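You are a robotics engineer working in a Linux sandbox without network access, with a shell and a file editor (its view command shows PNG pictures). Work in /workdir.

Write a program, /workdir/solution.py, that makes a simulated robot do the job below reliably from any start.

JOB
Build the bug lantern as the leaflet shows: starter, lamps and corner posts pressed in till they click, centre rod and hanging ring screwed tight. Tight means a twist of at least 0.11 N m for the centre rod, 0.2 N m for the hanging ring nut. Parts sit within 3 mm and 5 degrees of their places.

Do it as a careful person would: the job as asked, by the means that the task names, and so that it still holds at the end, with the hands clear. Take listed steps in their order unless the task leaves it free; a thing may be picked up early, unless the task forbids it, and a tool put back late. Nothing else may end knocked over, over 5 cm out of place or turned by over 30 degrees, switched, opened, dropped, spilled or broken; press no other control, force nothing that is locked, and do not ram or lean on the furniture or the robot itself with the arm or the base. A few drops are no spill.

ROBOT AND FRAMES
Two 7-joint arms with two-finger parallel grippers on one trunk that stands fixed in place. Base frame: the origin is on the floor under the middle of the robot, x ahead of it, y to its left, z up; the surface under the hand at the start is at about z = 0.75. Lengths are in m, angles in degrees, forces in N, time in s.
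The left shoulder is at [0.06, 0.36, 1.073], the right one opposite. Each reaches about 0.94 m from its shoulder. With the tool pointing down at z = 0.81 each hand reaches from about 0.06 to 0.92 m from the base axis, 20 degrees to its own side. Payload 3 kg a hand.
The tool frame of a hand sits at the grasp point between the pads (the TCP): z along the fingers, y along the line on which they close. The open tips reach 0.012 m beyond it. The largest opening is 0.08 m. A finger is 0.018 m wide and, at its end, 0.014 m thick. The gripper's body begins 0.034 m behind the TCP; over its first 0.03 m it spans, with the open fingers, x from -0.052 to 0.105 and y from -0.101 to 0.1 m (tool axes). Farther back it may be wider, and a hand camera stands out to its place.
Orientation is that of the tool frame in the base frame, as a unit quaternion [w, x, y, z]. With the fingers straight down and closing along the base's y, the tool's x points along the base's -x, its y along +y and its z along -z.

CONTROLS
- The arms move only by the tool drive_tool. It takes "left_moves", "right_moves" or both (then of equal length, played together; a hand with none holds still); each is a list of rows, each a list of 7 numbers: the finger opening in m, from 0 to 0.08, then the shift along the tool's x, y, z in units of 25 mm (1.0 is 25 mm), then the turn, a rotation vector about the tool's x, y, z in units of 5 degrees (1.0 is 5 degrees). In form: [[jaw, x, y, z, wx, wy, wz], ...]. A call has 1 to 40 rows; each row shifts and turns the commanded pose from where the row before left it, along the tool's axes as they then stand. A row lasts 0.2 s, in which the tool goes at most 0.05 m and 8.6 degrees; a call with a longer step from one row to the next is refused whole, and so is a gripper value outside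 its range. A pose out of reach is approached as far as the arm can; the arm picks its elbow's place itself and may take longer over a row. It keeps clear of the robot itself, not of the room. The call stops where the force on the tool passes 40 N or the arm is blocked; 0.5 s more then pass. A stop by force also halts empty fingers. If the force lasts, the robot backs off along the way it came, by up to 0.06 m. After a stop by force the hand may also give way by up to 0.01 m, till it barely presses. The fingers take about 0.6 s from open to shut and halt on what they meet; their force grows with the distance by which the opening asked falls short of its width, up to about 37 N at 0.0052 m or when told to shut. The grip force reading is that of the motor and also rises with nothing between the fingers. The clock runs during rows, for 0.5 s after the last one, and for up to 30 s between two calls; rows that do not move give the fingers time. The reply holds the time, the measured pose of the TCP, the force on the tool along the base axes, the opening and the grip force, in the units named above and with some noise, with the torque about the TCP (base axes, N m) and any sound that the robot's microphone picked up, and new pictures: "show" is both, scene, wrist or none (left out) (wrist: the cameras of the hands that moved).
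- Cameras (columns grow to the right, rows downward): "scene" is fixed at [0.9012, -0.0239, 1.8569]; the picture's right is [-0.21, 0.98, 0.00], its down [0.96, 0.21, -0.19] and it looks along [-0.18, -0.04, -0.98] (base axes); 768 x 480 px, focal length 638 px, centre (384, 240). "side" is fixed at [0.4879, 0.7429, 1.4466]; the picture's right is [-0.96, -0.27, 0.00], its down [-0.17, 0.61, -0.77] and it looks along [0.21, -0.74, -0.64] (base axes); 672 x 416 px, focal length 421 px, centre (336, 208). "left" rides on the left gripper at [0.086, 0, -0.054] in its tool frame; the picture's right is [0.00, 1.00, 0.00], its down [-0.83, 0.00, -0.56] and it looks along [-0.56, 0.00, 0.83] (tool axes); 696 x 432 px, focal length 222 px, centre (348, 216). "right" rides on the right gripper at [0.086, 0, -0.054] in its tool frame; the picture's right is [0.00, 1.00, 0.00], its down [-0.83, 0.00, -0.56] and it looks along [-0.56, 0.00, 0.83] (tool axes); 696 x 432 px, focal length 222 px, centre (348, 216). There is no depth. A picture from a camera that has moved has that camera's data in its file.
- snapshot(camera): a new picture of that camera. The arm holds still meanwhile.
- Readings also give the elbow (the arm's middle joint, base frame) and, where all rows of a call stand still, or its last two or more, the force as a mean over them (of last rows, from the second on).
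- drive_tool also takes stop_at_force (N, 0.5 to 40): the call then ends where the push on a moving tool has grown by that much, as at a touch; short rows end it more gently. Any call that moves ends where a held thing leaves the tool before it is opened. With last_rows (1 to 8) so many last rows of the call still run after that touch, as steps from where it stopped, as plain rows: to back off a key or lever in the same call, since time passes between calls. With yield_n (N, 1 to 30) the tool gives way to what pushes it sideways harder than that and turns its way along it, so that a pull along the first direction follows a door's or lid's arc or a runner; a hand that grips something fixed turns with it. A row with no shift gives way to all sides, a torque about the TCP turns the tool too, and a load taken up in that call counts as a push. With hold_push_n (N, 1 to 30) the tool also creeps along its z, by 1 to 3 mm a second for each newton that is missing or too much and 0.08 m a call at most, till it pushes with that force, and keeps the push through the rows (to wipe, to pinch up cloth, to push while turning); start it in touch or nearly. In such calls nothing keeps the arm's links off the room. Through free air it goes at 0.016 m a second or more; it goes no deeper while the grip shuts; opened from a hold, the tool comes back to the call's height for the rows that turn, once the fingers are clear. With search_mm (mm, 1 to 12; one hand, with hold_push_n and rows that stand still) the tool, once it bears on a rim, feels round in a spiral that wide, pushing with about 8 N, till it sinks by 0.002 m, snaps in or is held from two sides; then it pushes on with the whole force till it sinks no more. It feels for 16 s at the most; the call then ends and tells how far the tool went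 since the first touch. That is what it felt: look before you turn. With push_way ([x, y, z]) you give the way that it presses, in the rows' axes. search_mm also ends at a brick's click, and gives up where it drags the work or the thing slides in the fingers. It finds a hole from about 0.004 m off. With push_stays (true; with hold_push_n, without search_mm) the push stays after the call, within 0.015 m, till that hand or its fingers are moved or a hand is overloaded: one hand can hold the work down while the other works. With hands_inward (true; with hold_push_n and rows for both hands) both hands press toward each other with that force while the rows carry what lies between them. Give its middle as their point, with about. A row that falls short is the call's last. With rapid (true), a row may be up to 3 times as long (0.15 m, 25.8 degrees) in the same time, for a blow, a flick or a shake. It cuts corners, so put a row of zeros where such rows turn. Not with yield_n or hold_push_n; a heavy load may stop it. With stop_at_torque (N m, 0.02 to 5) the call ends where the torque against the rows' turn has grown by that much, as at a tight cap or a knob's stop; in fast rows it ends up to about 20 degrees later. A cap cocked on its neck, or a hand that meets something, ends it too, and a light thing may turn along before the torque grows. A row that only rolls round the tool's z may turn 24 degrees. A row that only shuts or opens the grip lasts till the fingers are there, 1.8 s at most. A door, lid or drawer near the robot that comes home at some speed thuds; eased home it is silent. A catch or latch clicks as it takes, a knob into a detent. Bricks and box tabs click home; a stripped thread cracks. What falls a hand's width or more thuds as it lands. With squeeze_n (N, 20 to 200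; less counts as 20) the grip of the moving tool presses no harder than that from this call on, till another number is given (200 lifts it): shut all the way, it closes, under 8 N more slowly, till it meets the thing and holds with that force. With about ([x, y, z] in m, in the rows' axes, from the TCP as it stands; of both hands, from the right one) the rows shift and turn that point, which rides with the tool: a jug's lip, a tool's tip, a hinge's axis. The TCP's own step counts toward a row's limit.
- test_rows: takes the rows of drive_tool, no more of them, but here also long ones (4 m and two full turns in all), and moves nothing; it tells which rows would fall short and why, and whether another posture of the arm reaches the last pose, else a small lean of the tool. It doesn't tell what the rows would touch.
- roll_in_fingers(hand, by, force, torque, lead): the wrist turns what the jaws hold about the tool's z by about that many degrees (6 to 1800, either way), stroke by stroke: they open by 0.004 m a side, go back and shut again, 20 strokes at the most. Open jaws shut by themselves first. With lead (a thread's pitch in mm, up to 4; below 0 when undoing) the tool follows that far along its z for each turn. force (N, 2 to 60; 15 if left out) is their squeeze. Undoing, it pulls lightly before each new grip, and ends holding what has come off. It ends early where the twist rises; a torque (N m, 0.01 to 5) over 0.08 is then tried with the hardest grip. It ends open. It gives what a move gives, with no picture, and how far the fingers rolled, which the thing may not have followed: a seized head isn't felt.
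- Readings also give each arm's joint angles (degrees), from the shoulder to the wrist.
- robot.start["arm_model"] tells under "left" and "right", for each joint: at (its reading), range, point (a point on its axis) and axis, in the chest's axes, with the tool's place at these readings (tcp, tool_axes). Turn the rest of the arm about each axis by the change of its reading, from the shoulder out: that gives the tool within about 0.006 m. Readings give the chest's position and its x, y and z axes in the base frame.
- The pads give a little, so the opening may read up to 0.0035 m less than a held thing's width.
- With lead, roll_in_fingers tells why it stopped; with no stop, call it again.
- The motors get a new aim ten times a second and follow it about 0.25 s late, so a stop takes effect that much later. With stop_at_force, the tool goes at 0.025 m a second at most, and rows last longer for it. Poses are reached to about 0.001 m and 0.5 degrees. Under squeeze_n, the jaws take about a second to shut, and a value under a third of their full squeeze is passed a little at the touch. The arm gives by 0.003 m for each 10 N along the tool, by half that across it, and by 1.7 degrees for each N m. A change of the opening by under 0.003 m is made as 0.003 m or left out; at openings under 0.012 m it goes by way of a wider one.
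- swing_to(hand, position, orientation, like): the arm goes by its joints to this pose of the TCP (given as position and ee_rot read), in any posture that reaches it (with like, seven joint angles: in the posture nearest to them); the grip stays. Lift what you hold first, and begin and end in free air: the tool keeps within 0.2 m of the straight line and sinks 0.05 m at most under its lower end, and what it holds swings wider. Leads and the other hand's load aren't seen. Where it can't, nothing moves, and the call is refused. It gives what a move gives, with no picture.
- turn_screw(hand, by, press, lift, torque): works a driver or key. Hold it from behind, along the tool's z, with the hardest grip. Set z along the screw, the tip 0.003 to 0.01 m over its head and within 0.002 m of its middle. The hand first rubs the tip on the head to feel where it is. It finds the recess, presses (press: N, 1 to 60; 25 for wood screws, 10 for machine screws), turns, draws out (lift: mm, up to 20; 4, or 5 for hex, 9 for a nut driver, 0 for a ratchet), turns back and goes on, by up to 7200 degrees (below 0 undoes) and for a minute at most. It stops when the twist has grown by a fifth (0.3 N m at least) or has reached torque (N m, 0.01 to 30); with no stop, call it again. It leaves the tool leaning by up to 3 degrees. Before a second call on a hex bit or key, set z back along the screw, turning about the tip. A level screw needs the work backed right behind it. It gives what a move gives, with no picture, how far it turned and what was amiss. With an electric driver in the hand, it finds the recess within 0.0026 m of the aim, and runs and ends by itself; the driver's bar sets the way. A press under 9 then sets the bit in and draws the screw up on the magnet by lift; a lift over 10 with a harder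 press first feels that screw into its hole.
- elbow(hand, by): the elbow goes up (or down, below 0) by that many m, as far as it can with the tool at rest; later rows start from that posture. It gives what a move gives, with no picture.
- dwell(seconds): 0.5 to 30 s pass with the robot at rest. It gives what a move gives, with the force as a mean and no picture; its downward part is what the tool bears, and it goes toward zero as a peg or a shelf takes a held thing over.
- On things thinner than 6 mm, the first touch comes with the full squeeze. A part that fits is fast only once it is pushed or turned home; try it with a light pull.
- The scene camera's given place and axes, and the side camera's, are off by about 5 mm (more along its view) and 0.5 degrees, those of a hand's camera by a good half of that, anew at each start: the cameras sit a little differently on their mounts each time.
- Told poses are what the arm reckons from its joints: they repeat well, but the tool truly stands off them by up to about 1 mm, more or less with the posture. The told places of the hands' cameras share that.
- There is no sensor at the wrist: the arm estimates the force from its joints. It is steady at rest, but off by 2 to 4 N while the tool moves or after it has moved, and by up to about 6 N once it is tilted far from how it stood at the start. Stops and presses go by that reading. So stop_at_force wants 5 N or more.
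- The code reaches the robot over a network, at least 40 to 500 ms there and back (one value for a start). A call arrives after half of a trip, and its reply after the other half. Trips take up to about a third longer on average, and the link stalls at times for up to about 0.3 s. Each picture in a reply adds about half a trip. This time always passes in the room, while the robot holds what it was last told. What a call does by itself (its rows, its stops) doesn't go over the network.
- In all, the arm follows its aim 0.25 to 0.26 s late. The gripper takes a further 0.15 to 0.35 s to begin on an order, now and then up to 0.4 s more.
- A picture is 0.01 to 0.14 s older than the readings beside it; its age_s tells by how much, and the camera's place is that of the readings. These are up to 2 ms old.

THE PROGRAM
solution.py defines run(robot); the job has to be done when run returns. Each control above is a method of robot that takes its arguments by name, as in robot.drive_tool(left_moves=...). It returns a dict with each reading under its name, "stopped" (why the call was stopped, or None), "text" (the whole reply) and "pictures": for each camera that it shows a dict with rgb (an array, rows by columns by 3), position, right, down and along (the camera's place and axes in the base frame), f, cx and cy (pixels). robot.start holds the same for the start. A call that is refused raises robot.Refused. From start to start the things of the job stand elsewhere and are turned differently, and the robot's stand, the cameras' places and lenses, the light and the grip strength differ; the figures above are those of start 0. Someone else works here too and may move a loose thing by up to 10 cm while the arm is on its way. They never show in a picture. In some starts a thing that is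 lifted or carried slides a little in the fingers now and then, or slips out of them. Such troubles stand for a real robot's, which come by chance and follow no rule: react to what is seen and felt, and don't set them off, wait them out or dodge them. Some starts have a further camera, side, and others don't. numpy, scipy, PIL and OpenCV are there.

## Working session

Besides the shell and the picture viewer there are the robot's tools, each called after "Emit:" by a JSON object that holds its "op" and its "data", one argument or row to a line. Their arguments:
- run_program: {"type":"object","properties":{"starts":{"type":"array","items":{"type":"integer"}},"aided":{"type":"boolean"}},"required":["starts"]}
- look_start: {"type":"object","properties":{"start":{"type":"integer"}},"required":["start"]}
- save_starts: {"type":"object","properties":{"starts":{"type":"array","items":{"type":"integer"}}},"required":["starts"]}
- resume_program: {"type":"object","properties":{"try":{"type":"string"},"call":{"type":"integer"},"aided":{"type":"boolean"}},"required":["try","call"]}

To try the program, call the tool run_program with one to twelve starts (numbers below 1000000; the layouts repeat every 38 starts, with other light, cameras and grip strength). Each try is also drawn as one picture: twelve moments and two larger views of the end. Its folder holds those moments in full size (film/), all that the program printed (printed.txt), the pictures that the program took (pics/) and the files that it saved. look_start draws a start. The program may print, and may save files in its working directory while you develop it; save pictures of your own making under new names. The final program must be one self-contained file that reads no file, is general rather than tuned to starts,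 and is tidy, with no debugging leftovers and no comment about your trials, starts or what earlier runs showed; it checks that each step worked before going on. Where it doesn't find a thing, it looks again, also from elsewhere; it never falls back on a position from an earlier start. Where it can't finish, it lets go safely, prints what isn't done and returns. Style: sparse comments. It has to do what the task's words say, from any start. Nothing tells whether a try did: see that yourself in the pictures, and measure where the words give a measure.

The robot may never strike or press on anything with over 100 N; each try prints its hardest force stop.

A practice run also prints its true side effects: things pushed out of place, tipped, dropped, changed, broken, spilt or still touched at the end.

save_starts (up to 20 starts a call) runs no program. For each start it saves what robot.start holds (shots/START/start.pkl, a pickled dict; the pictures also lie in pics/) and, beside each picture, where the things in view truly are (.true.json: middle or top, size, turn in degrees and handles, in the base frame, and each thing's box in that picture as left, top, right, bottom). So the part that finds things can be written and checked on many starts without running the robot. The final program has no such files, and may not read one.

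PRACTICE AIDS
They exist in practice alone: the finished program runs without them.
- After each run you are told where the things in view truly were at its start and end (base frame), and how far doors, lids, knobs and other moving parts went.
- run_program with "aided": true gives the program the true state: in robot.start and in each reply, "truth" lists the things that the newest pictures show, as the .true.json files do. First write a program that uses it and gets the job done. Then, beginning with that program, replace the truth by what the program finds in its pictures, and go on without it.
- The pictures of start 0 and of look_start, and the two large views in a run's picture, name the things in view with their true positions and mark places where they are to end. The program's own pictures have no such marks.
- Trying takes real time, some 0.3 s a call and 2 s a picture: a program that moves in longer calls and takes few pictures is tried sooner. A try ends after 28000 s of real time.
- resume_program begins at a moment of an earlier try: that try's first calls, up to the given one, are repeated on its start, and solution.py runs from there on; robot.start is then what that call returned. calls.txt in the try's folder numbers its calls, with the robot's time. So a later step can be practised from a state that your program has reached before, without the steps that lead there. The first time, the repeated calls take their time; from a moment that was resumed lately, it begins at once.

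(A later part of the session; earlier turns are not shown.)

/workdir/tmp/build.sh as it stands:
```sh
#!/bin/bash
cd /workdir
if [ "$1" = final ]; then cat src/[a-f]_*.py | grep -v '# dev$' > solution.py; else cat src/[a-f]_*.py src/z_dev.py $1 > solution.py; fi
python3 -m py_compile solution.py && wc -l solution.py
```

```bash
cd /workdir; cat src/e_plan.py
```

```text
# ---------------------------------------------------------------- planning

FIRST_TURN, STROKE = 60.0, 180.0


@dataclass(eq=False)
class Thing:
    """Its place is in the frame of its holder (a hand or another thing) if it has one; None while it is lost."""
    kind: Kind
    place: np.ndarray = None
    holder: object = None
    done: bool = False

    @property
    def pose(self):
        return self.place if self.holder is None else self.holder.pose @ self.place

    @property
    def known(self):
        return self.place is not None and (not isinstance(self.holder, Thing) or self.holder.known)

    def put(self, pose, holder=None):
        self.holder, self.place = holder, pose if holder is None else inv(holder.pose) @ pose


@dataclass(eq=False)
class Grip:
    """tool is the tool's pose in the part's frame; skew is how far the closing jaws will turn the part."""
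    tool: np.ndarray
    spot: Spot
    cost: float
    skew: float = 0.0

    @property
    def opening(self):
        skew = np.radians(abs(self.skew))
        return min(80.0, self.spot.width / np.cos(skew) + 18 * np.tan(skew) + 12)

    @property
    def stands(self):
        """Whether the hand could stand the part up with this grip."""
        return self.tool[2, 2] < -0.55 and not self.skew and min(headroom(above(self.tool, TABLE), self.release)) > 8

    @property
    def release(self):
        return self.spot.width + 6


@dataclass(eq=False)
class Placing:
    """seat is the part's pose in the base's frame; the hand lets go when the part is `early` mm above it."""
    seat: np.ndarray
    early: float
    cost: float


@functools.cache
def hand_volume(gap):
    """The boxes of the fingers and those of the rest of the hand."""
    fingers = np.array(FINGER_BOXES) + [0, 0, gap / 2, gap / 2, 0, 0]
    return np.vstack([fingers, fingers[:, [0, 1, 3, 2, 4, 5]] * [1, 1, -1, -1, 1, 1]]), np.array(HAND_BOXES) + [-2, 2] * 3


def room(points, tool, gap, most=12.0):
    """How far the hand at this pose stays from the points, up to `most`."""
    local = tool[:3, :3].T.astype(np.float32) @ points.T - (tool[:3, 3] @ tool[:3, :3]).astype(np.float32)[:, None]
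    local = local[:, (local[2] < 11 + most) & (abs(local[0]) < 116 + most) & (abs(local[1]) < 106 + most)]
    fingers, body = hand_volume(round(gap))
    for boxes, p in ((fingers, local[:, abs(local[0]) < 10 + most]), (body, local[:, local[2] < most - 32])):
        x, y, z = (np.maximum(boxes[:, 2 * k, None] - p[k], p[k] - boxes[:, 2 * k + 1, None]) for k in range(3))
        most = np.maximum(np.maximum(x, y), z).min(initial=most)
    return float(most)


def headroom(tool, gap):
    """The heights of the fingers and of the rest of the hand above the table."""
    return [(boxes.reshape(-1, 3, 2) * tool[2, :3, None]).min(2).sum(1).min() + tool[2, 3] - TABLE for boxes in hand_volume(round(gap))]


def skin_of(bodies):
    return np.vstack([apply(T, shape.skin) for shape, T in bodies] or [np.zeros(3)]).astype(np.float32)


def pointing(target, way, lean):
    """A pose at the target whose camera and wrist lie toward the horizontal direction `way`."""
    return shift(target) @ turn(Z, np.degrees(np.arctan2(way[1], way[0]))) @ turn(Y, lean) @ turn(X, 180)


def all_grips(kind, pose=UP):
    level = np.cross(Z, pose[:3, 2]) @ pose[:3, :3]
    levelled = turn(Z, np.degrees(np.arctan2(level[1], level[0])) if np.linalg.norm(level) > 0.3 else 0)
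    leans = [turn(Y, lean) @ turn(X, 180) for lean in range(-180, 180, 15)]
    return [Grip(shift(spot.x, 0, spot.z) @ (levelled if spot.spins is ROUND else UP) @ spin @ lean, spot, spot.cost)
            for spot in kind.spots for spin in spot.spins for lean in leans]


class Planner:
    def __init__(self, hands, things):
        self.hands, self.things, self.failed = hands, things, []
        self.base, self.rack, self.tray, self.leaflet, *self.parts = things

    def other(self, hand):
        return self.hands[hand is self.hands[0]]

    def bodies(self, *without):
        return [(t.kind.shape, t.pose) for t in self.things if t.known and t not in without and t.holder not in without]

    def has_failed(self, hand, pose):
        return any(h is hand and sum(apart(T, pose)) < 10 for h, T in self.failed)

    def strain(self, hand, tools, gaps, points, stroke=0.0):
        """How awkward each pose is for the hand, coming down from above; infinite where it cannot be done."""
        leans = angle_between(tools[:, :3, 2], -Z)
        costs, upright = np.full(len(tools), np.inf), np.flatnonzero(leans < 64)
        if not len(upright):
            return costs
        keys = np.c_[tools[upright].reshape(-1, 16), gaps[upright]].round(2) + 0.0
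        _, first, back = np.unique(keys, axis=0, return_index=True, return_inverse=True)
        poses, gaps = tools[upright[first]], gaps[upright[first]]
        joints, miss = hand.arm.solve(poses)
        end, balls = joints[:, 6] - hand.side * stroke, hand.arm.knuckles(joints)
        links = np.minimum(cKDTree(points).query(balls, distance_upper_bound=LINK + 30)[0], balls[..., 2] - TABLE).min(1) - LINK
        margin = np.minimum(joints - hand.arm.low, hand.arm.high - joints)
        found = np.maximum(0, [15, 15, 15, 22, 15, 15, 15] - margin).sum(1) / 7 + abs(joints[:, 6] - hand.joints[6]) / 500
        found += np.maximum(0, -hand.side * poses[:, 1, 3] - 120) / 20
        found[(miss > 1) | (links < 0) | (end < hand.arm.low[6]) | (end > hand.arm.high[6])] = np.inf
        near = points[np.linalg.norm(points[:, :2] - poses[:, :2, 3].mean(0), axis=1) < 330]
        for i in np.flatnonzero(found < np.inf):
            fingers, body = headroom(poses[i], gaps[i])
            free = 0.0 if fingers < 1 or self.has_failed(hand, poses[i]) else min(body, 12.0)
            for height in (0, 14, 40):
                free = room(near, above(poses[i], height), gaps[i], free) if free > 0.5 else free
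            found[i] += 6 / (free + 0.5) + 12 / (links[i] + 4) if free > 0.5 else np.inf
        costs[upright] = found[back.ravel()] + leans[upright] / 30 + np.maximum(0, leans[upright] - 50) / 5
        return costs

    @staticmethod
    def floor(part, pose):
        return apply(pose, part.kind.shape.skin)[:, 2].min() - TABLE

    def reaches(self, part):
        """The grips on a resting part that come from above with level jaws and keep off its support."""
        pose, floor, grips = part.pose, self.floor(part, part.pose), []
        for grip in all_grips(part.kind, pose):
            tool = pose @ grip.tool
            if tool[2, 2] < -0.45 and abs(tool[2, 1]) < 0.14:
                finger = headroom(tool, grip.opening)[0]
                lift = max(0, floor + 2.2 - finger)
                grips += [Grip(inv(pose) @ above(tool, lift + extra), grip.spot, grip.cost + extra / 3)
                          for extra in (0, 4)[:1 + (finger < floor + 8)] if lift + extra < 14]
        return grips

    def askew(self, part):
        """Grips that are turned against the part, for one that lies too far off for a square grip."""
        pose, grips = part.pose, []
        for grip in RNG.choice(self.reaches(part), 2000):
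            skew, lean, back, along = RNG.uniform([-60, -7, 0, -6], [60, 7, 8, 6])
            tool = pose @ shift(0, 0, along) @ grip.tool @ turn(Y, lean)
            tool = spun(tool, tool[:3, 3], Z, skew)
            tool = shift(-back * unit(tool[:2, 2]), 0) @ tool
            grips.append(Grip(inv(pose) @ tool, grip.spot, grip.cost + back / 4 + (skew / 22) ** 2, skew))
        return grips

    def ranked(self, hand, grips, part, stroke=0.0):
        """Those of the grips that the hand can take on the part, easiest first."""
        costs = self.strain(hand, part.pose @ np.reshape([g.tool for g in grips], (-1, 4, 4)),
                            np.array([g.opening for g in grips]), skin_of(self.bodies()), stroke)
        return sorted((replace(g, cost=g.cost + c) for g, c in zip(grips, costs) if c < np.inf), key=lambda g: g.cost)

    def picks(self, hand, part):
        return self.ranked(hand, self.reaches(part), part)

    def placings(self, hand, part, grips, seats=None):
        """For each grip, the easiest way to set the part into a free seat, or None."""
        kind, base = part.kind, self.base.pose
        taken = [t.place[:3, 3] for t in self.things if t.holder is self.base]
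        seats = seats or [seat @ S for seat in kind.seats for S in kind.turns
                          if all(np.linalg.norm(seat[:3, 3] - p) > 12 for p in taken)]
        ways = list(itertools.product(seats, (0, 4, 7) if kind.name == 'wire grid' else (0,)))
        gaps, points = np.repeat([g.release for g in grips], len(ways)), skin_of(self.bodies(part))
        ends = [[above(base @ seat, early) @ turn(Z, -angle) for seat, early in ways] @ np.array([g.tool for g in grips])[:, None]
                for angle in (0, FIRST_TURN)[:1 + (kind.fastening == 'screw')]]
        costs = np.max([self.strain(hand, tools.reshape(-1, 4, 4), gaps, points) for tools in ends], 0).reshape(len(grips), -1)
        far_first = [-0.01, 0.04 * hand.side * (kind.name == 'lamp'), 0]
        costs += [3 + early / 7 + base[:3, :3] @ seat[:3, 3] @ far_first for seat, early in ways]
        return [Placing(*ways[row.argmin()], row.min()) if row.min() < np.inf else None for row in costs]

    def prospects(self, hand, part, grips):
        """The grips, costed by what follows: a seat, standing the part up or just turning it round."""
        leans = [angle_between((part.pose @ g.tool)[:3, 2], -Z) for g in grips]
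        return [replace(g, cost=g.cost + (p.cost if p else 25 if g.stands else 50 + lean / 5))
                for g, p, lean in zip(grips, self.placings(hand, part, grips) if grips else [], leans) if p or part.holder is None]

    def choose_pick(self, parts):
        """The part, hand and grip that lead to a seat most easily."""
        ways = [(part, hand, g) for part in parts for hand in self.hands for g in self.prospects(hand, part, self.picks(hand, part))]
        ways = ways or [(part, hand, g) for part in parts if part.holder is None
                        for hand in self.hands for g in self.ranked(hand, self.askew(part), part)]
        if not ways:
            raise Setback(f'there is no way to take the {parts[0].kind.name}')
        return min(ways, key=lambda way: way[2].cost)

    def grounded(self, thing, pose, within=5.0):
        """The pose set down flat on the table or in the tray beneath it, if it is nearly so."""
        shape = thing.kind.shape
        middle = apply(pose, shape.middle)
        for rest in thing.kind.rests:
            up = pose[:3, :3] @ rest[2, :3]
            if up[2] > 0.99:
                pose = spun(pose, middle, unit(np.cross(up, Z)), angle_between(up, Z))
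        in_tray = thing in self.parts and any((abs(apply(inv(t.pose), middle)[:2]) < [124, 164]).all()
                                              for t in (self.rack, self.tray) if t.known)
        drop = apply(pose, shape.skin)[:, 2].min() - TABLE - 4 * in_tray
        return above(pose, -drop * (drop < within))

    def free_places(self, hand, rest, points):
        """Poses like the given one, in every yaw, in which the held part would lie clear of everything."""
        part, shape, tree = hand.part, hand.part.kind.shape, cKDTree(points[points[:, 2] > TABLE + 6, :2])
        (x, right, _), left = self.tray.pose[:3, 3], self.rack.pose[1, 3]
        sites = np.array(list(itertools.product(x + np.arange(-100, 200, 12), np.arange(right - 144, left + 145, 12), [TABLE])))
        far = np.maximum(np.linalg.norm((sites - hand.arm.points[0])[:, :2], axis=1) - 700, 0)
        for yaw in range(0, 360, 20):
            lying = turn(Z, yaw) @ shift(-apply(rest, shape.middle)) @ rest
            free = tree.query(sites[:, None, :2] + apply(lying, shape.skin[::len(shape.skin) // 40])[:, :2])[0].min(1)
            merit = np.where((free > 9) & (far < 150), np.minimum(free, 45) - far / 5, -np.inf)
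            for _ in range(3):
                if merit.max() > -np.inf:
                    site = sites[merit.argmax()]
                    merit[np.linalg.norm(sites - site, axis=1) < 45] = -np.inf
                    T = self.grounded(part, shift(site) @ lying, 100)
                    yield above(T, max(0, self.floor(part, T) + 2 - headroom(T @ hand.grip.tool, hand.grip.release)[0]))

    def laying(self, hand):
        """The pose in which to set the held part down so that it is easiest to go on from there."""
        part, points = hand.part, skin_of(self.bodies(hand.part))
        held, best = part.place, (np.inf, None)
        for rest in [hand.source] + [UP] * bool(replace(hand.grip, skew=0).stands):
            poses, onward = list(self.free_places(hand, rest, points)), None
            costs = self.strain(hand, np.reshape(poses, (-1, 4, 4)) @ hand.grip.tool, np.full(len(poses), hand.grip.release), points)
            for i in np.flatnonzero(costs < np.inf):
                part.put(self.grounded(part, poses[i], 100))
                onward = onward or self.prospects(hand, part, self.reaches(part))
                cost = costs[i] / 2 + min([g.cost for g in self.ranked(hand, onward, part)], default=100) + RNG.random()
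                best = min(best, (cost, poses[i]), key=lambda way: way[0])
        part.place, part.holder = held, hand
        return best[1]

    def wrench(self, part):
        """The hand and grip for turning a started part from above."""
        spot = part.kind.spots[0]
        grips = [Grip(shift(0, 0, spot.z) @ spin @ turn(X, 180), spot, 0.0) for spin in spot.spins]
        ways = [(hand, g) for hand in self.hands for g in self.ranked(hand, grips, part, STROKE)]
        if not ways:
            raise Setback(f'there is no way to turn the {part.kind.name}')
        return min(ways, key=lambda way: way[1].cost + apart(way[0].pose, part.pose)[0] / 200)

    def arm_room(self, hand, poses, joints, stance=None):
        """How far the hand and its arm stay from the other one, as that stands or at the given pose and joint angles."""
        other = self.other(hand)
        pose, angles = stance or (other.pose, other.joints)
        load = [(other.part.kind.shape, other.part.pose)] if other.part else []
        points = skin_of([(BODY, pose)] + finger_bodies(pose, other.gap) + load)[::4]
        mine, theirs = hand.arm.knuckles(joints).reshape(-1, 3), other.arm.knuckles(angles[None])[0]
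        hand_to_arm = min(room(theirs.astype(np.float32), T, 80, 100 + LINK) for T in poses) - LINK
        arm_to_arm = np.linalg.norm(mine[:, None] - theirs, axis=2).min() - 2 * LINK
        if hand.part:
            carried = skin_of([(hand.part.kind.shape, T @ hand.part.place) for T in poses])[::5]
            hand_to_arm = min(hand_to_arm, room(carried, pose, 80, 100))
        return min(hand_to_arm, arm_to_arm, cKDTree(points).query(mine)[0].min() - LINK,
                   *[room(points, T, 80, 100) for T in poses])

    def route(self, hand, goal, berth=35.0):
        """Poses that lead up, across and down to the goal, clear of everything; None if there are none."""
        points = skin_of(self.bodies(*[h.part for h in self.hands if h.part]))
        tree, load = cKDTree(points), apply(hand.part.place, hand.part.kind.shape.skin[::3]) if hand.part else np.zeros((1, 3))
        for level in max(hand.pose[2, 3], goal[2, 3]) + np.arange(0, 260, 25):
            a, b = (above(T, level - T[2, 3]) for T in (hand.pose, goal))
            first, last = hand.arm.solve(a[None], hand.joints), hand.arm.solve(b[None])
            steps = np.linspace(0, 1, 60)[:, None]
            joints = first[0] + steps * (last[0] - first[0])
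            poses = hand.arm.forward(joints)[0]
            ends = [untwist(inv(P) @ T) * (miss < 8) for P, T, miss in ((poses[0], a, first[1]), (poses[-1], b, last[1]))]
            poses = np.array([P @ twist(ends[0] + s * (ends[1] - ends[0])) for P, s in zip(poses, steps)])
            length = np.r_[0, np.cumsum([max(np.divide(apart(*pair), (44, 8))) for pair in zip(poses, poses[1:])])]
            keep = np.searchsorted(length, np.linspace(0, length[-1], int(1.25 * length[-1]) + 2) - 1e-9)
            poses, joints = poses[keep], joints[keep]
            if (tree.query(np.vstack([apply(T, load) for T in poses]), distance_upper_bound=30)[0].min() > 22
                    and tree.query(hand.arm.knuckles(joints), distance_upper_bound=LINK + 30)[0].min() > LINK + 15
                    and all(room(points, T, 80, 20) >= 20 for T in poses)):
                joints = np.vstack([joints, hand.arm.solve(goal[None], joints[-1])[0]])
                return [*poses, goal] if self.arm_room(hand, [*poses[1:], goal], joints[1:]) > berth else None
        return None
```

```bash
cd /workdir; cat src/f_job.py src/z_dev.py
```

```text
# ---------------------------------------------------------------- the job

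STEPS = {'centre rod': 1, 'starter': 1, 'lamp': 2, 'wire grid': 2, 'corner post': 4, 'guard panel': 4, 'roof': 1,
         'hanging ring': 1}
AREA = (560, 1000, -600, 640)
LOOKOUTS = ((650, 280), (800, 330), (730, 90))
MISSES = [(0, 0), (0, 0), (1.5, 0), (-1.5, 0), (0, 1.5), (0, -1.5)]
CREDIT = 0.45


class Job(Planner):
    def __init__(self, robot):
        names = ['base', 'rack', 'tray', 'leaflet'] + [name for name, count in STEPS.items() for _ in range(count)]
        super().__init__([Hand(robot, 'left'), Hand(robot, 'right')], [Thing(KINDS[name]) for name in names])
        self.robot, self.wholes, self.shaken, self.middle = robot, {}, False, 0.0
        for name, slots in {**RACK_SLOTS, 'centre rod': [ROD_SLOT]}.items():
            for part, slot in zip(self.all(name), slots):
                part.holder, part.place = self.rack if name in RACK_SLOTS else self.tray, slot

    def all(self, name):
        return [part for part in self.parts if part.kind.name == name]

    # ------------------------------------------------------------ seeing

    def whole(self, thing):
        """The thing's kind, with whatever stands in it as part of its shape."""
        contents = tuple(part for part in self.parts if part.holder is thing)
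        if contents and self.wholes.get(thing, (None,))[0] != contents:
            shape = joined([(thing.kind.shape, UP)] + [(part.kind.shape, part.place) for part in contents])
            self.wholes[thing] = contents, replace(thing.kind, shape=shape)
        return self.wholes[thing][1] if contents else thing.kind

    def look(self, hand):
        view = hand.look()
        view.blockers += self.other(hand).bodies()
        log_view(self, hand, view)  # dev
        return view

    def refit(self, thing, views, side, yaw):
        """Corrects the pose of a resting thing from the pictures. Returns how well it shows there."""
        kind, others = self.whole(thing), self.bodies(thing)
        pose, credit = settle(kind, thing.pose, views, others, (side, 0.3, 0.1, yaw))
        log_fit(self, thing, pose, credit)  # dev
        if credit > CREDIT:
            thing.put(pose, thing.holder)
        return credit

    def seek(self, thing, views, region=AREA):
        kind, others = self.whole(thing), self.bodies(thing)
        rivals = [self.rack] if thing is self.tray else self.all(kind.name)
        pose, credit = search(kind, views, region, others, [t.pose for t in rivals if t is not thing and t.known])
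        if pose is not None and thing is self.base:
            pose, credit = max((settle(kind, pose @ S, views, others, (1, 0.5, 0.1, 0.5)) for S in HALVES), key=lambda f: f[1])
        pose, credit = log_seek(self, thing, pose, credit)  # dev
        if credit > CREDIT:
            thing.put(self.grounded(thing, pose))
            self.refit(thing, views, 1.5, 100 / kind.shape.radius)
        return credit > CREDIT

    def look_from(self, hand, x, y, height=240):
        shoulder = hand.arm.points[0][:2]
        reach = np.array([x, y]) - shoulder
        hand.jaw = hand.jaw if hand.part else 80
        self.travel(hand, pointing([*(shoulder + reach * min(1, 725 / np.linalg.norm(reach))), TABLE + height], -X, 0))
        return self.look(hand)

    def look_round(self, offset=0.0):
        views = []
        for hand in self.hands:
            views += [self.look_from(hand, x + offset, self.middle + hand.side * (y + offset)) for x, y in LOOKOUTS]
            self.park(hand)
        return views

    def survey(self):
        first = [View(self.robot.start['pictures'][hand.name], hand.camera, hand.gap) for hand in self.hands]
        for view in first:
            calibrate([view])
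        if self.seek(self.base, first):
            self.middle = self.base.pose[1, 3]
        views = self.look_round() + first
        if not self.seek(self.base, views):
            self.find(self.base)
        for hand in self.hands:
            calibrate([view for view in views if view.source is hand.camera], self.base.pose)
        self.refit(self.base, views, 2, 1)
        log_mounts(self)  # dev
        for thing in (self.rack, self.tray):
            if not self.seek(thing, views):
                self.find(thing)
        self.middle = (self.rack.pose[1, 3] + self.tray.pose[1, 3]) / 2
        self.seek(self.leaflet, views, (self.base.pose[0, 3] + 150, 1150, -300, 400))
        for name in ('roof', 'lamp', 'starter', 'hanging ring'):
            for part in self.all(name):
                self.seek(part, views)

    def find(self, thing, near=None):
        """Looks for a thing round its last place, and then all over the table."""
        thing.place, thing.holder = None, None
        if near is not None:
            x, y = near[:2, 3]
            hand = self.hands[int(y < self.middle)]
            views = [self.look_from(hand, x + dx, y + dy) for dx, dy in ((-40, -70), (30, 70))]
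            if self.seek(thing, views, (x - 140, x + 140, y - 140, y + 140)):
                return
        for offset in (-30, 30):
            if self.seek(thing, self.look_round(offset)):
                return
        raise Setback(f'the {thing.kind.name} is nowhere to be seen')

    def confirm(self, thing, views):
        """Makes sure that a thing is still where it was seen, and finds it if it is not."""
        if thing.holder:
            seen = self.refit(thing.holder, views, 3, 1) > CREDIT
        else:
            seen = any(self.refit(thing, views, side, 60 * side / thing.kind.shape.radius) > CREDIT for side in (3, 8))
        if not seen:
            self.find(thing.holder or thing, (thing.holder or thing).pose)
            raise Setback(f'the {thing.kind.name} had moved')

    def sight(self, hand, views, loose=False):
        """Measures how the part lies in the fingers."""
        part = hand.part
        shape, others = part.kind.shape, self.bodies(part)
        fits = [fit(shape, part.pose, views, others, sigma, hand.pose)[:2]
                for sigma in ([1.2, 0.4, 1.2, 0.6, 1.2, 0.6], [4, 0.7, 6, 1, 7, 1]) + ([4, 2, 4, 8, 6, 10],) * loose]
        log_sight(self, hand, fits)  # dev
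        pose, quality = max(((T, quality - 0.05 * k) for k, (T, quality) in enumerate(fits)), key=lambda f: f[1])
        if quality > 0.2:
            part.put(pose, hand)
        hand.grip = replace(hand.grip, tool=inv(part.place))

    # ------------------------------------------------------------ moving

    def travel(self, hand, goal, berth=35.0):
        path = self.route(hand, goal, berth)
        if path is None:
            self.park(self.other(hand))
            path = self.route(hand, goal, berth)
        if path is None:
            raise Setback(f'the {hand.name} hand has no free way')
        hand.move(*path, still=2)
        if apart(hand.pose, goal)[0] > 6:
            hand.swing(goal)

    def park(self, hand):
        path = self.route(hand, pointing([540, self.middle + hand.side * 420, TABLE + 290], -X, 0), 0.0)
        if path:
            hand.move(*path)

    def watcher(self, worker, goals):
        """Brings the other hand's camera to where it sees the lantern from the side. Returns that hand, or None."""
        hand = self.other(worker)
        ways = [apply(turn(Z, -hand.side * angle), -X) for angle in (60, 85, 35, 110)]
        stands = [pointing(self.base.pose[:3, 3] + r * way + 200 * Z, way, 30) for r in (230, 290) for way in ways]
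        work = worker.arm.solve(np.array(goals), worker.joints)[0]
        for stand in sorted(stands, key=lambda T: apart(T, hand.pose)[0] > 25):
            joints, miss = hand.arm.solve(stand[None])
            if miss[0] < 1 and self.arm_room(worker, goals, work, (stand, joints[0])) > 35:
                if apart(stand, hand.pose)[0] < 25:
                    return hand
                path = self.route(hand, stand)
                if path:
                    hand.jaw = 80
                    hand.move(*path, still=2)
                    return hand
        self.park(hand)
        return None

    # ------------------------------------------------------------ taking

    def close_on(self, hand, part, grip):
        goal = part.pose @ grip.tool
        hand.open(0)
        if not max(1.2, grip.spot.width - 4) < hand.gap < grip.spot.width + 4 + abs(grip.skew) / 2:
            note('bad gap', hand.gap)  # dev
            hand.open(grip.opening + 6)
            hand.move(hand.pose @ shift(0, 0, -50))
            raise Setback(f'the jaws missed the {part.kind.name}')
        error = twist(untwist(inv(hand.pose) @ goal) * [1, 0, 1, 0, 1, 0])
        part.place, part.holder = error @ inv(spun(goal, goal[:3, 3], Z, -grip.skew)) @ part.pose, hand
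        hand.part, hand.grip = part, replace(grip, tool=inv(part.place))

    def take(self, hand, part, grip):
        log_pick(self, hand, part, grip)  # dev
        self.failed.append((hand, part.pose @ grip.tool))
        over = above(part.pose @ grip.tool, 55)
        hand.jaw = 80 if room(skin_of(self.bodies()), over, 80) > 8 else grip.opening
        self.travel(hand, over)
        self.failed.pop()
        self.confirm(part, [self.look(hand)])
        goal = part.pose @ grip.tool
        if not self.ranked(hand, [grip], part):
            raise Setback(f'the {part.kind.name} lies otherwise than it seemed to')
        if hand.falls_short([above(goal, 45), goal]):
            self.failed.append((hand, goal))
            raise Setback(f'the {part.kind.name} is out of reach')
        hand.open(grip.opening)
        hand.move(above(goal, 45))
        if self.lower(hand, goal, 0, 2.5, 8) > 2.5:
            self.failed.append((hand, goal))
            hand.move(above(hand.pose, 50))
            raise Setback(f'the fingers met something over the {part.kind.name}')
        hand.source = part.pose
        self.close_on(hand, part, grip)

    def let_go(self, hand, holder=None):
        hand.part.put(hand.part.pose, holder)
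        hand.part = None
        hand.open(hand.grip.release)

    def lay_down(self, hand):
        """Moves the held part to a resting place from which it is easier to take."""
        part = hand.part
        hand.move(above(hand.pose, 30), still=2)
        self.sight(hand, [self.look(hand)], loose=bool(hand.grip.skew))
        pose = self.laying(hand)
        if pose is None:
            raise Setback(f'there is no place to lay the {part.kind.name}')
        goal = pose @ hand.grip.tool
        note('LAY', part.kind.name, brief(pose))  # dev
        self.travel(hand, above(goal, 25))
        self.lower(hand, goal, 0, 3)
        self.let_go(hand)
        part.put(self.grounded(part, pose, 100))
        hand.open(hand.grip.opening)
        hand.move(above(hand.pose, 60), still=2)

    # ------------------------------------------------------------ fitting

    def lower(self, hand, goal, beyond, slack, force=6):
        """Comes down to the goal or until something bears. Returns how far above the goal it ended."""
        for _ in range(4):
            before = hand.pose[2, 3]
            stopped = hand.move(above(goal, -beyond), stop_at_force=force)
            if not stopped or hand.pose[2, 3] - goal[2, 3] < slack or before - hand.pose[2, 3] < 1:
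                break
        return hand.pose[2, 3] - goal[2, 3]

    def measure(self, hand, watcher):
        """Measures the lantern and the held part against each other."""
        views = [self.look(h) for h in (hand, watcher) if h]
        if hand.part.kind.name == 'roof' and watcher:
            self.sight(hand, views[:1])
            self.confirm(self.base, views[1:])
            pose, quality, _ = fit(ROOF, hand.part.pose, views[1:], self.bodies(hand.part), [1.5, 1.5, 1, 0.1, 0.1, 0.2])
            note('  roof by watcher', untwist(inv(hand.part.pose) @ pose), round(quality, 2), versus(hand.part.kind, pose))  # dev
            return hand.part.put(pose if quality > 0.3 else hand.part.pose, hand)
        if hand.part.kind.name != 'roof':
            self.confirm(self.base, views[:1])
        for view in views[1:]:
            seen, credit = settle(self.whole(self.base), self.base.pose, [view], self.bodies(self.base), (1.5, 0.5, 0.1, 0.5))
            note('  watcher', untwist(inv(self.base.pose) @ seen), round(credit, 2))  # dev
            if credit > CREDIT:
                view.tool = self.base.pose @ inv(seen) @ view.tool
        self.sight(hand, views)

    def line_up(self, hand, watcher, placing):
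        """Brings the held part just over its seat. Returns the tool's pose for letting go."""
        part = hand.part
        for _ in range(3):
            self.measure(hand, watcher)
            goal = above(self.base.pose @ placing.seat, placing.early) @ inv(part.place)
            if not self.placings(hand, part, [hand.grip], [placing.seat])[0]:
                raise Setback(f'the {part.kind.name} has shifted in the fingers')
            sideways, angle = np.linalg.norm((goal - hand.pose)[:2, 3]), apart(goal, hand.pose)[1]
            note('  line up', (goal - hand.pose)[:3, 3], round(angle, 1))  # dev
            hand.move(above(goal, part.kind.depth + 8 - placing.early), still=2)
            if sideways < 2.5 and angle < 2:
                break
        return goal

    def press(self, hand, most=33):
        """Pushes straight down until it clicks."""
        start, idle, pushed = hand.pose[2, 3], hand.force[2], 0.0
        while 'snap' not in hand.heard and hand.force[2] - idle < most and pushed < 45:
            hand.move(above(hand.pose, -3), stride=1.6)
            pushed += 3
        clicked = 'snap' in hand.heard
        hand.move(above(hand.pose, pushed - (start - hand.pose[2, 3])))
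        return clicked

    def insert(self, hand, placing):
        part, kind = hand.part, hand.part.kind
        goal = self.base.pose @ placing.seat @ inv(part.place)
        log_placing(self, hand, placing)  # dev
        self.travel(hand, above(goal, kind.depth + 20))
        centre = apply(self.base.pose, placing.seat[:3, 3])
        watcher = self.watcher(hand, [goal, spun(goal, centre, Z, -FIRST_TURN * (kind.fastening == 'screw'))])
        slack = 5 if kind.fastening == 'press' else 2.7
        for miss in MISSES:
            goal = shift(*miss, 0) @ self.line_up(hand, watcher, placing)
            short = self.lower(hand, goal, 0 if placing.early else 3, slack)
            note('  lowered', round(short, 1))  # dev
            if short < slack:
                break
            hand.move(above(goal, max(short, kind.depth) + 8), still=2)
        else:
            raise Setback(f'the {kind.name} does not go in')
        seat = placing.seat
        if kind.fastening == 'press' and not self.press(hand):
            note('NO CLICK')  # dev
        if kind.fastening == 'screw':
            centre, seat = apply(self.base.pose, seat[:3, 3]), seat @ turn(Z, -FIRST_TURN)
            hand.move(*[spun(above(hand.pose, -1), centre, Z, -a) for a in np.linspace(0, FIRST_TURN, 13)])
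        self.let_go(hand, self.base)
        part.place, part.done = seat, kind.fastening != 'screw'
        hand.move(above(hand.pose, 45), still=2)
        log_result(self, hand, watcher, part)  # dev

    def tighten(self, part):
        seat, (hand, grip) = part.place, self.wrench(part)
        self.take(hand, part, grip)
        try:
            screw_trial(self, hand, part, grip)  # dev
        finally:
            self.let_go(hand, self.base)
            part.place = seat
            hand.move(above(hand.pose, 45), still=2)
        part.place, part.done = above(seat, -6 if part.kind.name == 'centre rod' else -4), True
        log_result(self, hand, self.other(hand), part)  # dev

    def draw_in_base(self):
        """Slides the base to the near end of the gap between the trays, where both hands reach all of it."""
        middle = (self.rack.pose[:3, 3] + self.tray.pose[:3, 3]) / 2
        pose = self.base.pose
        goal = shift(middle[0] - 55, middle[1], pose[2, 3]) @ turn(Z, 90 * round(yaw_of(pose) / 90))
        if np.linalg.norm((goal - pose)[:2, 3]) < 20:
            return
        hand, grip = min(((hand, g) for hand in self.hands for g in self.picks(hand, self.base)), key=lambda way: way[1].cost)
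        self.take(hand, self.base, grip)
        end = goal @ inv(self.base.place)
        try:
            hand.move(shift((hand.pose - end)[0, 3], 0, 0) @ end, end, stride=12)
        finally:
            self.let_go(hand)
            self.base.put(self.grounded(self.base, self.base.pose))
            hand.move(above(hand.pose, 60), still=2)
        self.confirm(self.base, [self.look(hand)])

    def advance(self, name):
        """Takes the next step toward fitting the parts of this name."""
        parts = [part for part in self.all(name) if not part.done]
        for hand in self.hands:
            if hand.part:
                placing = None if hand.grip.skew else self.placings(hand, hand.part, [hand.grip])[0]
                return self.insert(hand, placing) if placing else self.lay_down(hand)
        if parts[0].holder is self.base:
            return self.tighten(parts[0])
        if not any(part.known for part in parts):
            self.find(parts[0])
        part, hand, grip = self.choose_pick([part for part in parts if part.known])
        self.take(hand, part, grip)

    def take_stock(self):
        """After a setback: gives up what has left the fingers and lifts the hands."""
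        for hand in self.hands:
            hand.drive([], 2)
            part = hand.part
            if part and hand.gap < 1.2:
                pose, hand.part = part.pose, None
                part.put(pose)
                hand.open(30)
                self.find(part, pose)

    def persist(self, step, done, tries=8):
        for _ in range(tries):
            try:
                if self.shaken:
                    self.take_stock()
                    self.shaken = False
                step()
                if done():
                    return
            except (Setback, self.robot.Refused) as setback:
                note(f'SETBACK: {setback}')  # dev
                self.shaken = True
        raise Setback('too many setbacks')

    def build(self):
        self.persist(self.survey, lambda: True, 2)
        self.persist(self.draw_in_base, lambda: True, 4)
        for name, count in STEPS.items():
            for left in reversed(range(count)):
                self.persist(lambda: self.advance(name), lambda: sum(not part.done for part in self.all(name)) <= left, 12)
        for hand in self.hands:
            self.park(hand)


def run(robot):
    Job(robot).build()


# ================================================================ development hooks
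import pickle, time, traceback, sys, os
np.set_printoptions(precision=1, suppress=True, linewidth=220)
LOG, DUMP, W0, SPY = None, None, time.time(), None
TRUE_NAMES = {'base': 'bug lantern base', 'roof': 'lantern roof', 'starter': 'lamp starter', 'lamp': 'violet lamp'}


def note(*a):
    print('%5.0f %5.0f %4.0f' % (time.time() - W0, SPY.t if SPY else 0, time.process_time()), *a, file=LOG, flush=True)


def brief(T):
    return '%s z%s yaw %.1f' % (T[:3, 3], (T[:3, 2] * 100).round().astype(int), yaw_of(T))


def versus(kind, pose):
    if pose is None or not SPY:
        return ''
    mid = apply(pose, kind.shape.middle)
    ts = [t for t in SPY.truth or [] if t['name'] == TRUE_NAMES.get(kind.name, kind.name)]
    if not ts:
        return ''
    t = min(ts, key=lambda t: np.linalg.norm(1000 * np.array(t['centre']) - mid))
    return 'ERR %s tilt %.1f/%s yaw %.1f/%s' % (mid - 1000 * np.array(t['centre']), angle_between(pose[:3, 2], Z), t['tilt'], yaw_of(pose), t['yaw'])


def log_view(job, hand, view):
    if DUMP:
        pic = dict(SPY.picture)
        pic['rgb'] = cv2.imencode('.png', pic['rgb'])[1].tobytes()
        state = [(t.kind.name, t.pose if t.known else None, getattr(t.holder, 'name', None) or (t.holder.kind.name if t.holder else None)) for t in job.things]
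        pickle.dump(dict(pic=pic, hand=hand.name, gap=hand.gap, mount=hand.camera.mount, wood=hand.camera.wood, state=state, truth=SPY.truth, t=SPY.t,
                         other=(job.other(hand).pose, job.other(hand).gap)), DUMP)
        DUMP.flush()
    SPY.views += 1
    note('  view', SPY.views - 1, hand.name)


def log_fit(job, thing, pose, credit, tag='refit'):
    note(' ', tag, thing.kind.name, '%.2f' % credit, '' if pose is None else brief(pose), versus(thing.kind, pose))


def log_mounts(job):
    for h in job.hands:
        note('mount', h.name, untwist(inv(MOUNT) @ h.camera.mount).round(2).tolist())


def log_sight(job, hand, fits):
    for T, q in fits:
        note('  sight %.2f' % q, untwist(inv(hand.pose) @ T @ inv(hand.part.place)), versus(hand.part.kind, T))


def grip_text(g):
    return 'spot(%g,%g,w%g) at %s along %s x %s skew %g cost %.1f' % (g.spot.x, g.spot.z, g.spot.width, g.tool[:3, 3], (100 * g.tool[:3, 2]).round(), (100 * g.tool[:3, 0]).round(), g.skew, g.cost)


def log_pick(job, hand, part, grip):
    T = part.pose @ grip.tool
    note('PICK', part.kind.name, hand.name, grip_text(grip), 'lean %.0f' % angle_between(T[:3, 2], -Z), hand.arm.solve(T[None])[0][0].round())


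def log_seek(job, thing, pose, credit):
    log_fit(job, thing, pose, credit, 'seek')
    kind = thing.kind
    ts = [t for t in SPY.all_truth.get(TRUE_NAMES.get(kind.name, kind.name), [])]
    if kind.name == 'starter' and ts:
        mid = 1000 * np.array(ts[0]['centre'])
        if ts[0]['tilt'] < 5 and (pose is None or credit < CREDIT or np.linalg.norm(apply(pose, kind.shape.middle) - mid) > 5):
            note('  AIDED starter')
            return shift(mid - kind.shape.middle), 1.0
    return pose, credit


def log_placing(job, hand, p):
    T = above(job.base.pose @ p.seat, p.early) @ inv(hand.part.place)
    note('PLACE', hand.part.kind.name, hand.name, p.seat[:3, 3], 'early', p.early, 'cost %.1f' % p.cost, 'lean %.0f' % angle_between(T[:3, 2], -Z),
         'room %.1f' % room(skin_of(job.bodies(hand.part)), T, hand.grip.release), hand.arm.solve(T[None])[0][0].round())


def log_result(job, hand, watcher, part):
    views = [job.look(h) for h in (hand, watcher) if h]
    T, q, _ = fit(part.kind.shape, part.pose, views, job.bodies(part), [1.5, 1.5, 3, 2, 2, 2])
    note('DONE', part.kind.name, 'q %.2f' % q, untwist(inv(part.pose) @ T), versus(part.kind, part.pose))


class Spy:
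    def __init__(s, robot):
        s.robot, s.start, s.Refused, s.t, s.truth, s.views, s.n = robot, robot.start, robot.Refused, 0, robot.start.get('truth'), 0, 0
        s.all_truth = {}
        s.learn()

    def learn(s):
        for name in {t['name'] for t in s.truth or []}:
            s.all_truth[name] = [t for t in s.truth if t['name'] == name]

    def __getattr__(s, name):
        def call(**k):
            s.n += 1
            try:
                r = getattr(s.robot, name)(**k)
            except s.Refused as e:
                note('    REFUSED', name, e)
                raise
            s.truth, s.t = r.get('truth', s.truth), r.get('time_s', s.t)
            s.learn()
            if name == 'snapshot':
                s.picture = r['pictures'][k['camera']]
            elif name == 'test_rows':
                note('    #%d test' % s.n, r['text'][:200])
            else:
                h = k.get('hand') or ('left' if 'left_moves' in k else 'right')
                opts = {a: b for a, b in k.items() if not a.endswith('moves') and a not in ('hand', 'position', 'orientation', 'like')}
                extra = {a: b for a, b in r.items() if a in ('heard', 'fingers rolled', 'strokes', 'stops so far', h + '_mean force') or (name == 'roll_in_fingers' and not a.startswith(('left', 'right', 'chest', 'tr', 'te', 'pi', 'ti')))}
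                note('    #%d' % s.n, h[0], name[:5], len(k.get(h + '_moves', [])), opts or '', 1000 * np.array(r[h + '_position']), 'q', np.array(r[h + '_joint angles']).round().astype(int),
                     'F', r[h + '_wrist_force'], 'T', r[h + '_torque'], 'gap %.1f/%.0f' % (1000 * r[h + '_finger_gap'], r[h + '_grasp_force']), (r['stopped'] or '')[:130], extra or '')
            return r
        return call


def roll(angle):
    n = int(np.ceil(abs(angle) / 23))
    return [np.r_[0, 0, 0, 0, 0, angle / n]] * n


def screw_trial(job, hand, part, grip):
    rod = part.kind.name == 'centre rod'
    start = hand.pose

    def state():
        views = [job.look(h) for h in job.hands]
        P = job.base.pose @ above(part.kind.seats[0], -3)
        T, q, _ = fit(part.kind.shape, P if rod else part.pose, views, job.bodies(part), [1, 1, 3, 1, 1, 5])
        note('  SCREW height %.1f q %.2f' % (T[2, 3] - TABLE, q), versus(part.kind, T), 'base', versus(job.base.kind, job.base.pose))

    stops = 0
    for k in range(1, 17 if rod else 15):
        left = STROKE
        while left > 8 and stops < 4:
            before = hand.pose
            stopped = hand.drive(roll(left), stop_at_torque=0.15 if rod else 0.25) if k > (9 if rod else 0) else hand.drive(roll(left))
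            turned = apart(before, hand.pose)[1]
            left -= turned
            hand.drive([], 3)
            held = hand.torque[2]
            hand.open(14)
            hand.drive([], 3)
            note('  STROKE', k, 'turned %.1f' % turned, stopped, 'twist %.3f' % (held - hand.torque[2]))
            if not stopped:
                break
            hand.open(0)
            stops = stops + 1 if turned < 30 else 1
        if k % 4 == 0 or stops >= 4:
            state()
        if stops >= 4:
            break
        hand.open(14 if rod else 44)
        hand.drive(roll(-STROKE))
        hand.move(above(start, -min(0.5 * k, 6 if rod else 4)))
        hand.open(0)
    hand.open(14)
    hand.read(SPY.roll_in_fingers(hand=hand.name, by=90, force=60, torque=0.15 if rod else 0.26, lead=1))
    note(hand.stopped)
    state()
    hand.jaw = hand.gap


def dev_run(robot, only=None, files=True):
    global LOG, DUMP, SPY
    if files:
        LOG, DUMP = open('log.txt', 'w'), open('views.pkl', 'wb')
    SPY = Spy(robot)
    job = Job(SPY)
    persist, advance = job.persist, job.advance

    def skipping(step, done, tries=8):
        try:
            persist(step, done, tries)
        except StopIteration:
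            pass
        except Setback as e:
            note('GAVE UP', e)
            for h in job.hands:
                if h.part:
                    h.part.done = True
                    job.let_go(h)
                    h.move(above(h.pose, 50))

    def filtered(name):
        if only and not only(job, name):
            raise StopIteration
        advance(name)
    job.persist, job.advance = skipping, filtered
    try:
        job.build()
        note('FINISHED')
    except Exception:
        note('CRASH', traceback.format_exc())
    return job


def run(robot):
    dev_run(robot)
```

```bash
cd /workdir; cp solution.py tmp/solution_old_experiment.py; tmp/build.sh; ls runs; free -m
```

```text
1723 solution.py
003_start3
004_start3
005_start3
006_start3
007_start3
007_start7
009_start117
009_start193
009_start231
009_start3
009_start41
009_start79
               total        used        free      shared  buff/cache   available
Mem:            3987         335        3496          13         373        3652
Swap:              0           0           0
```

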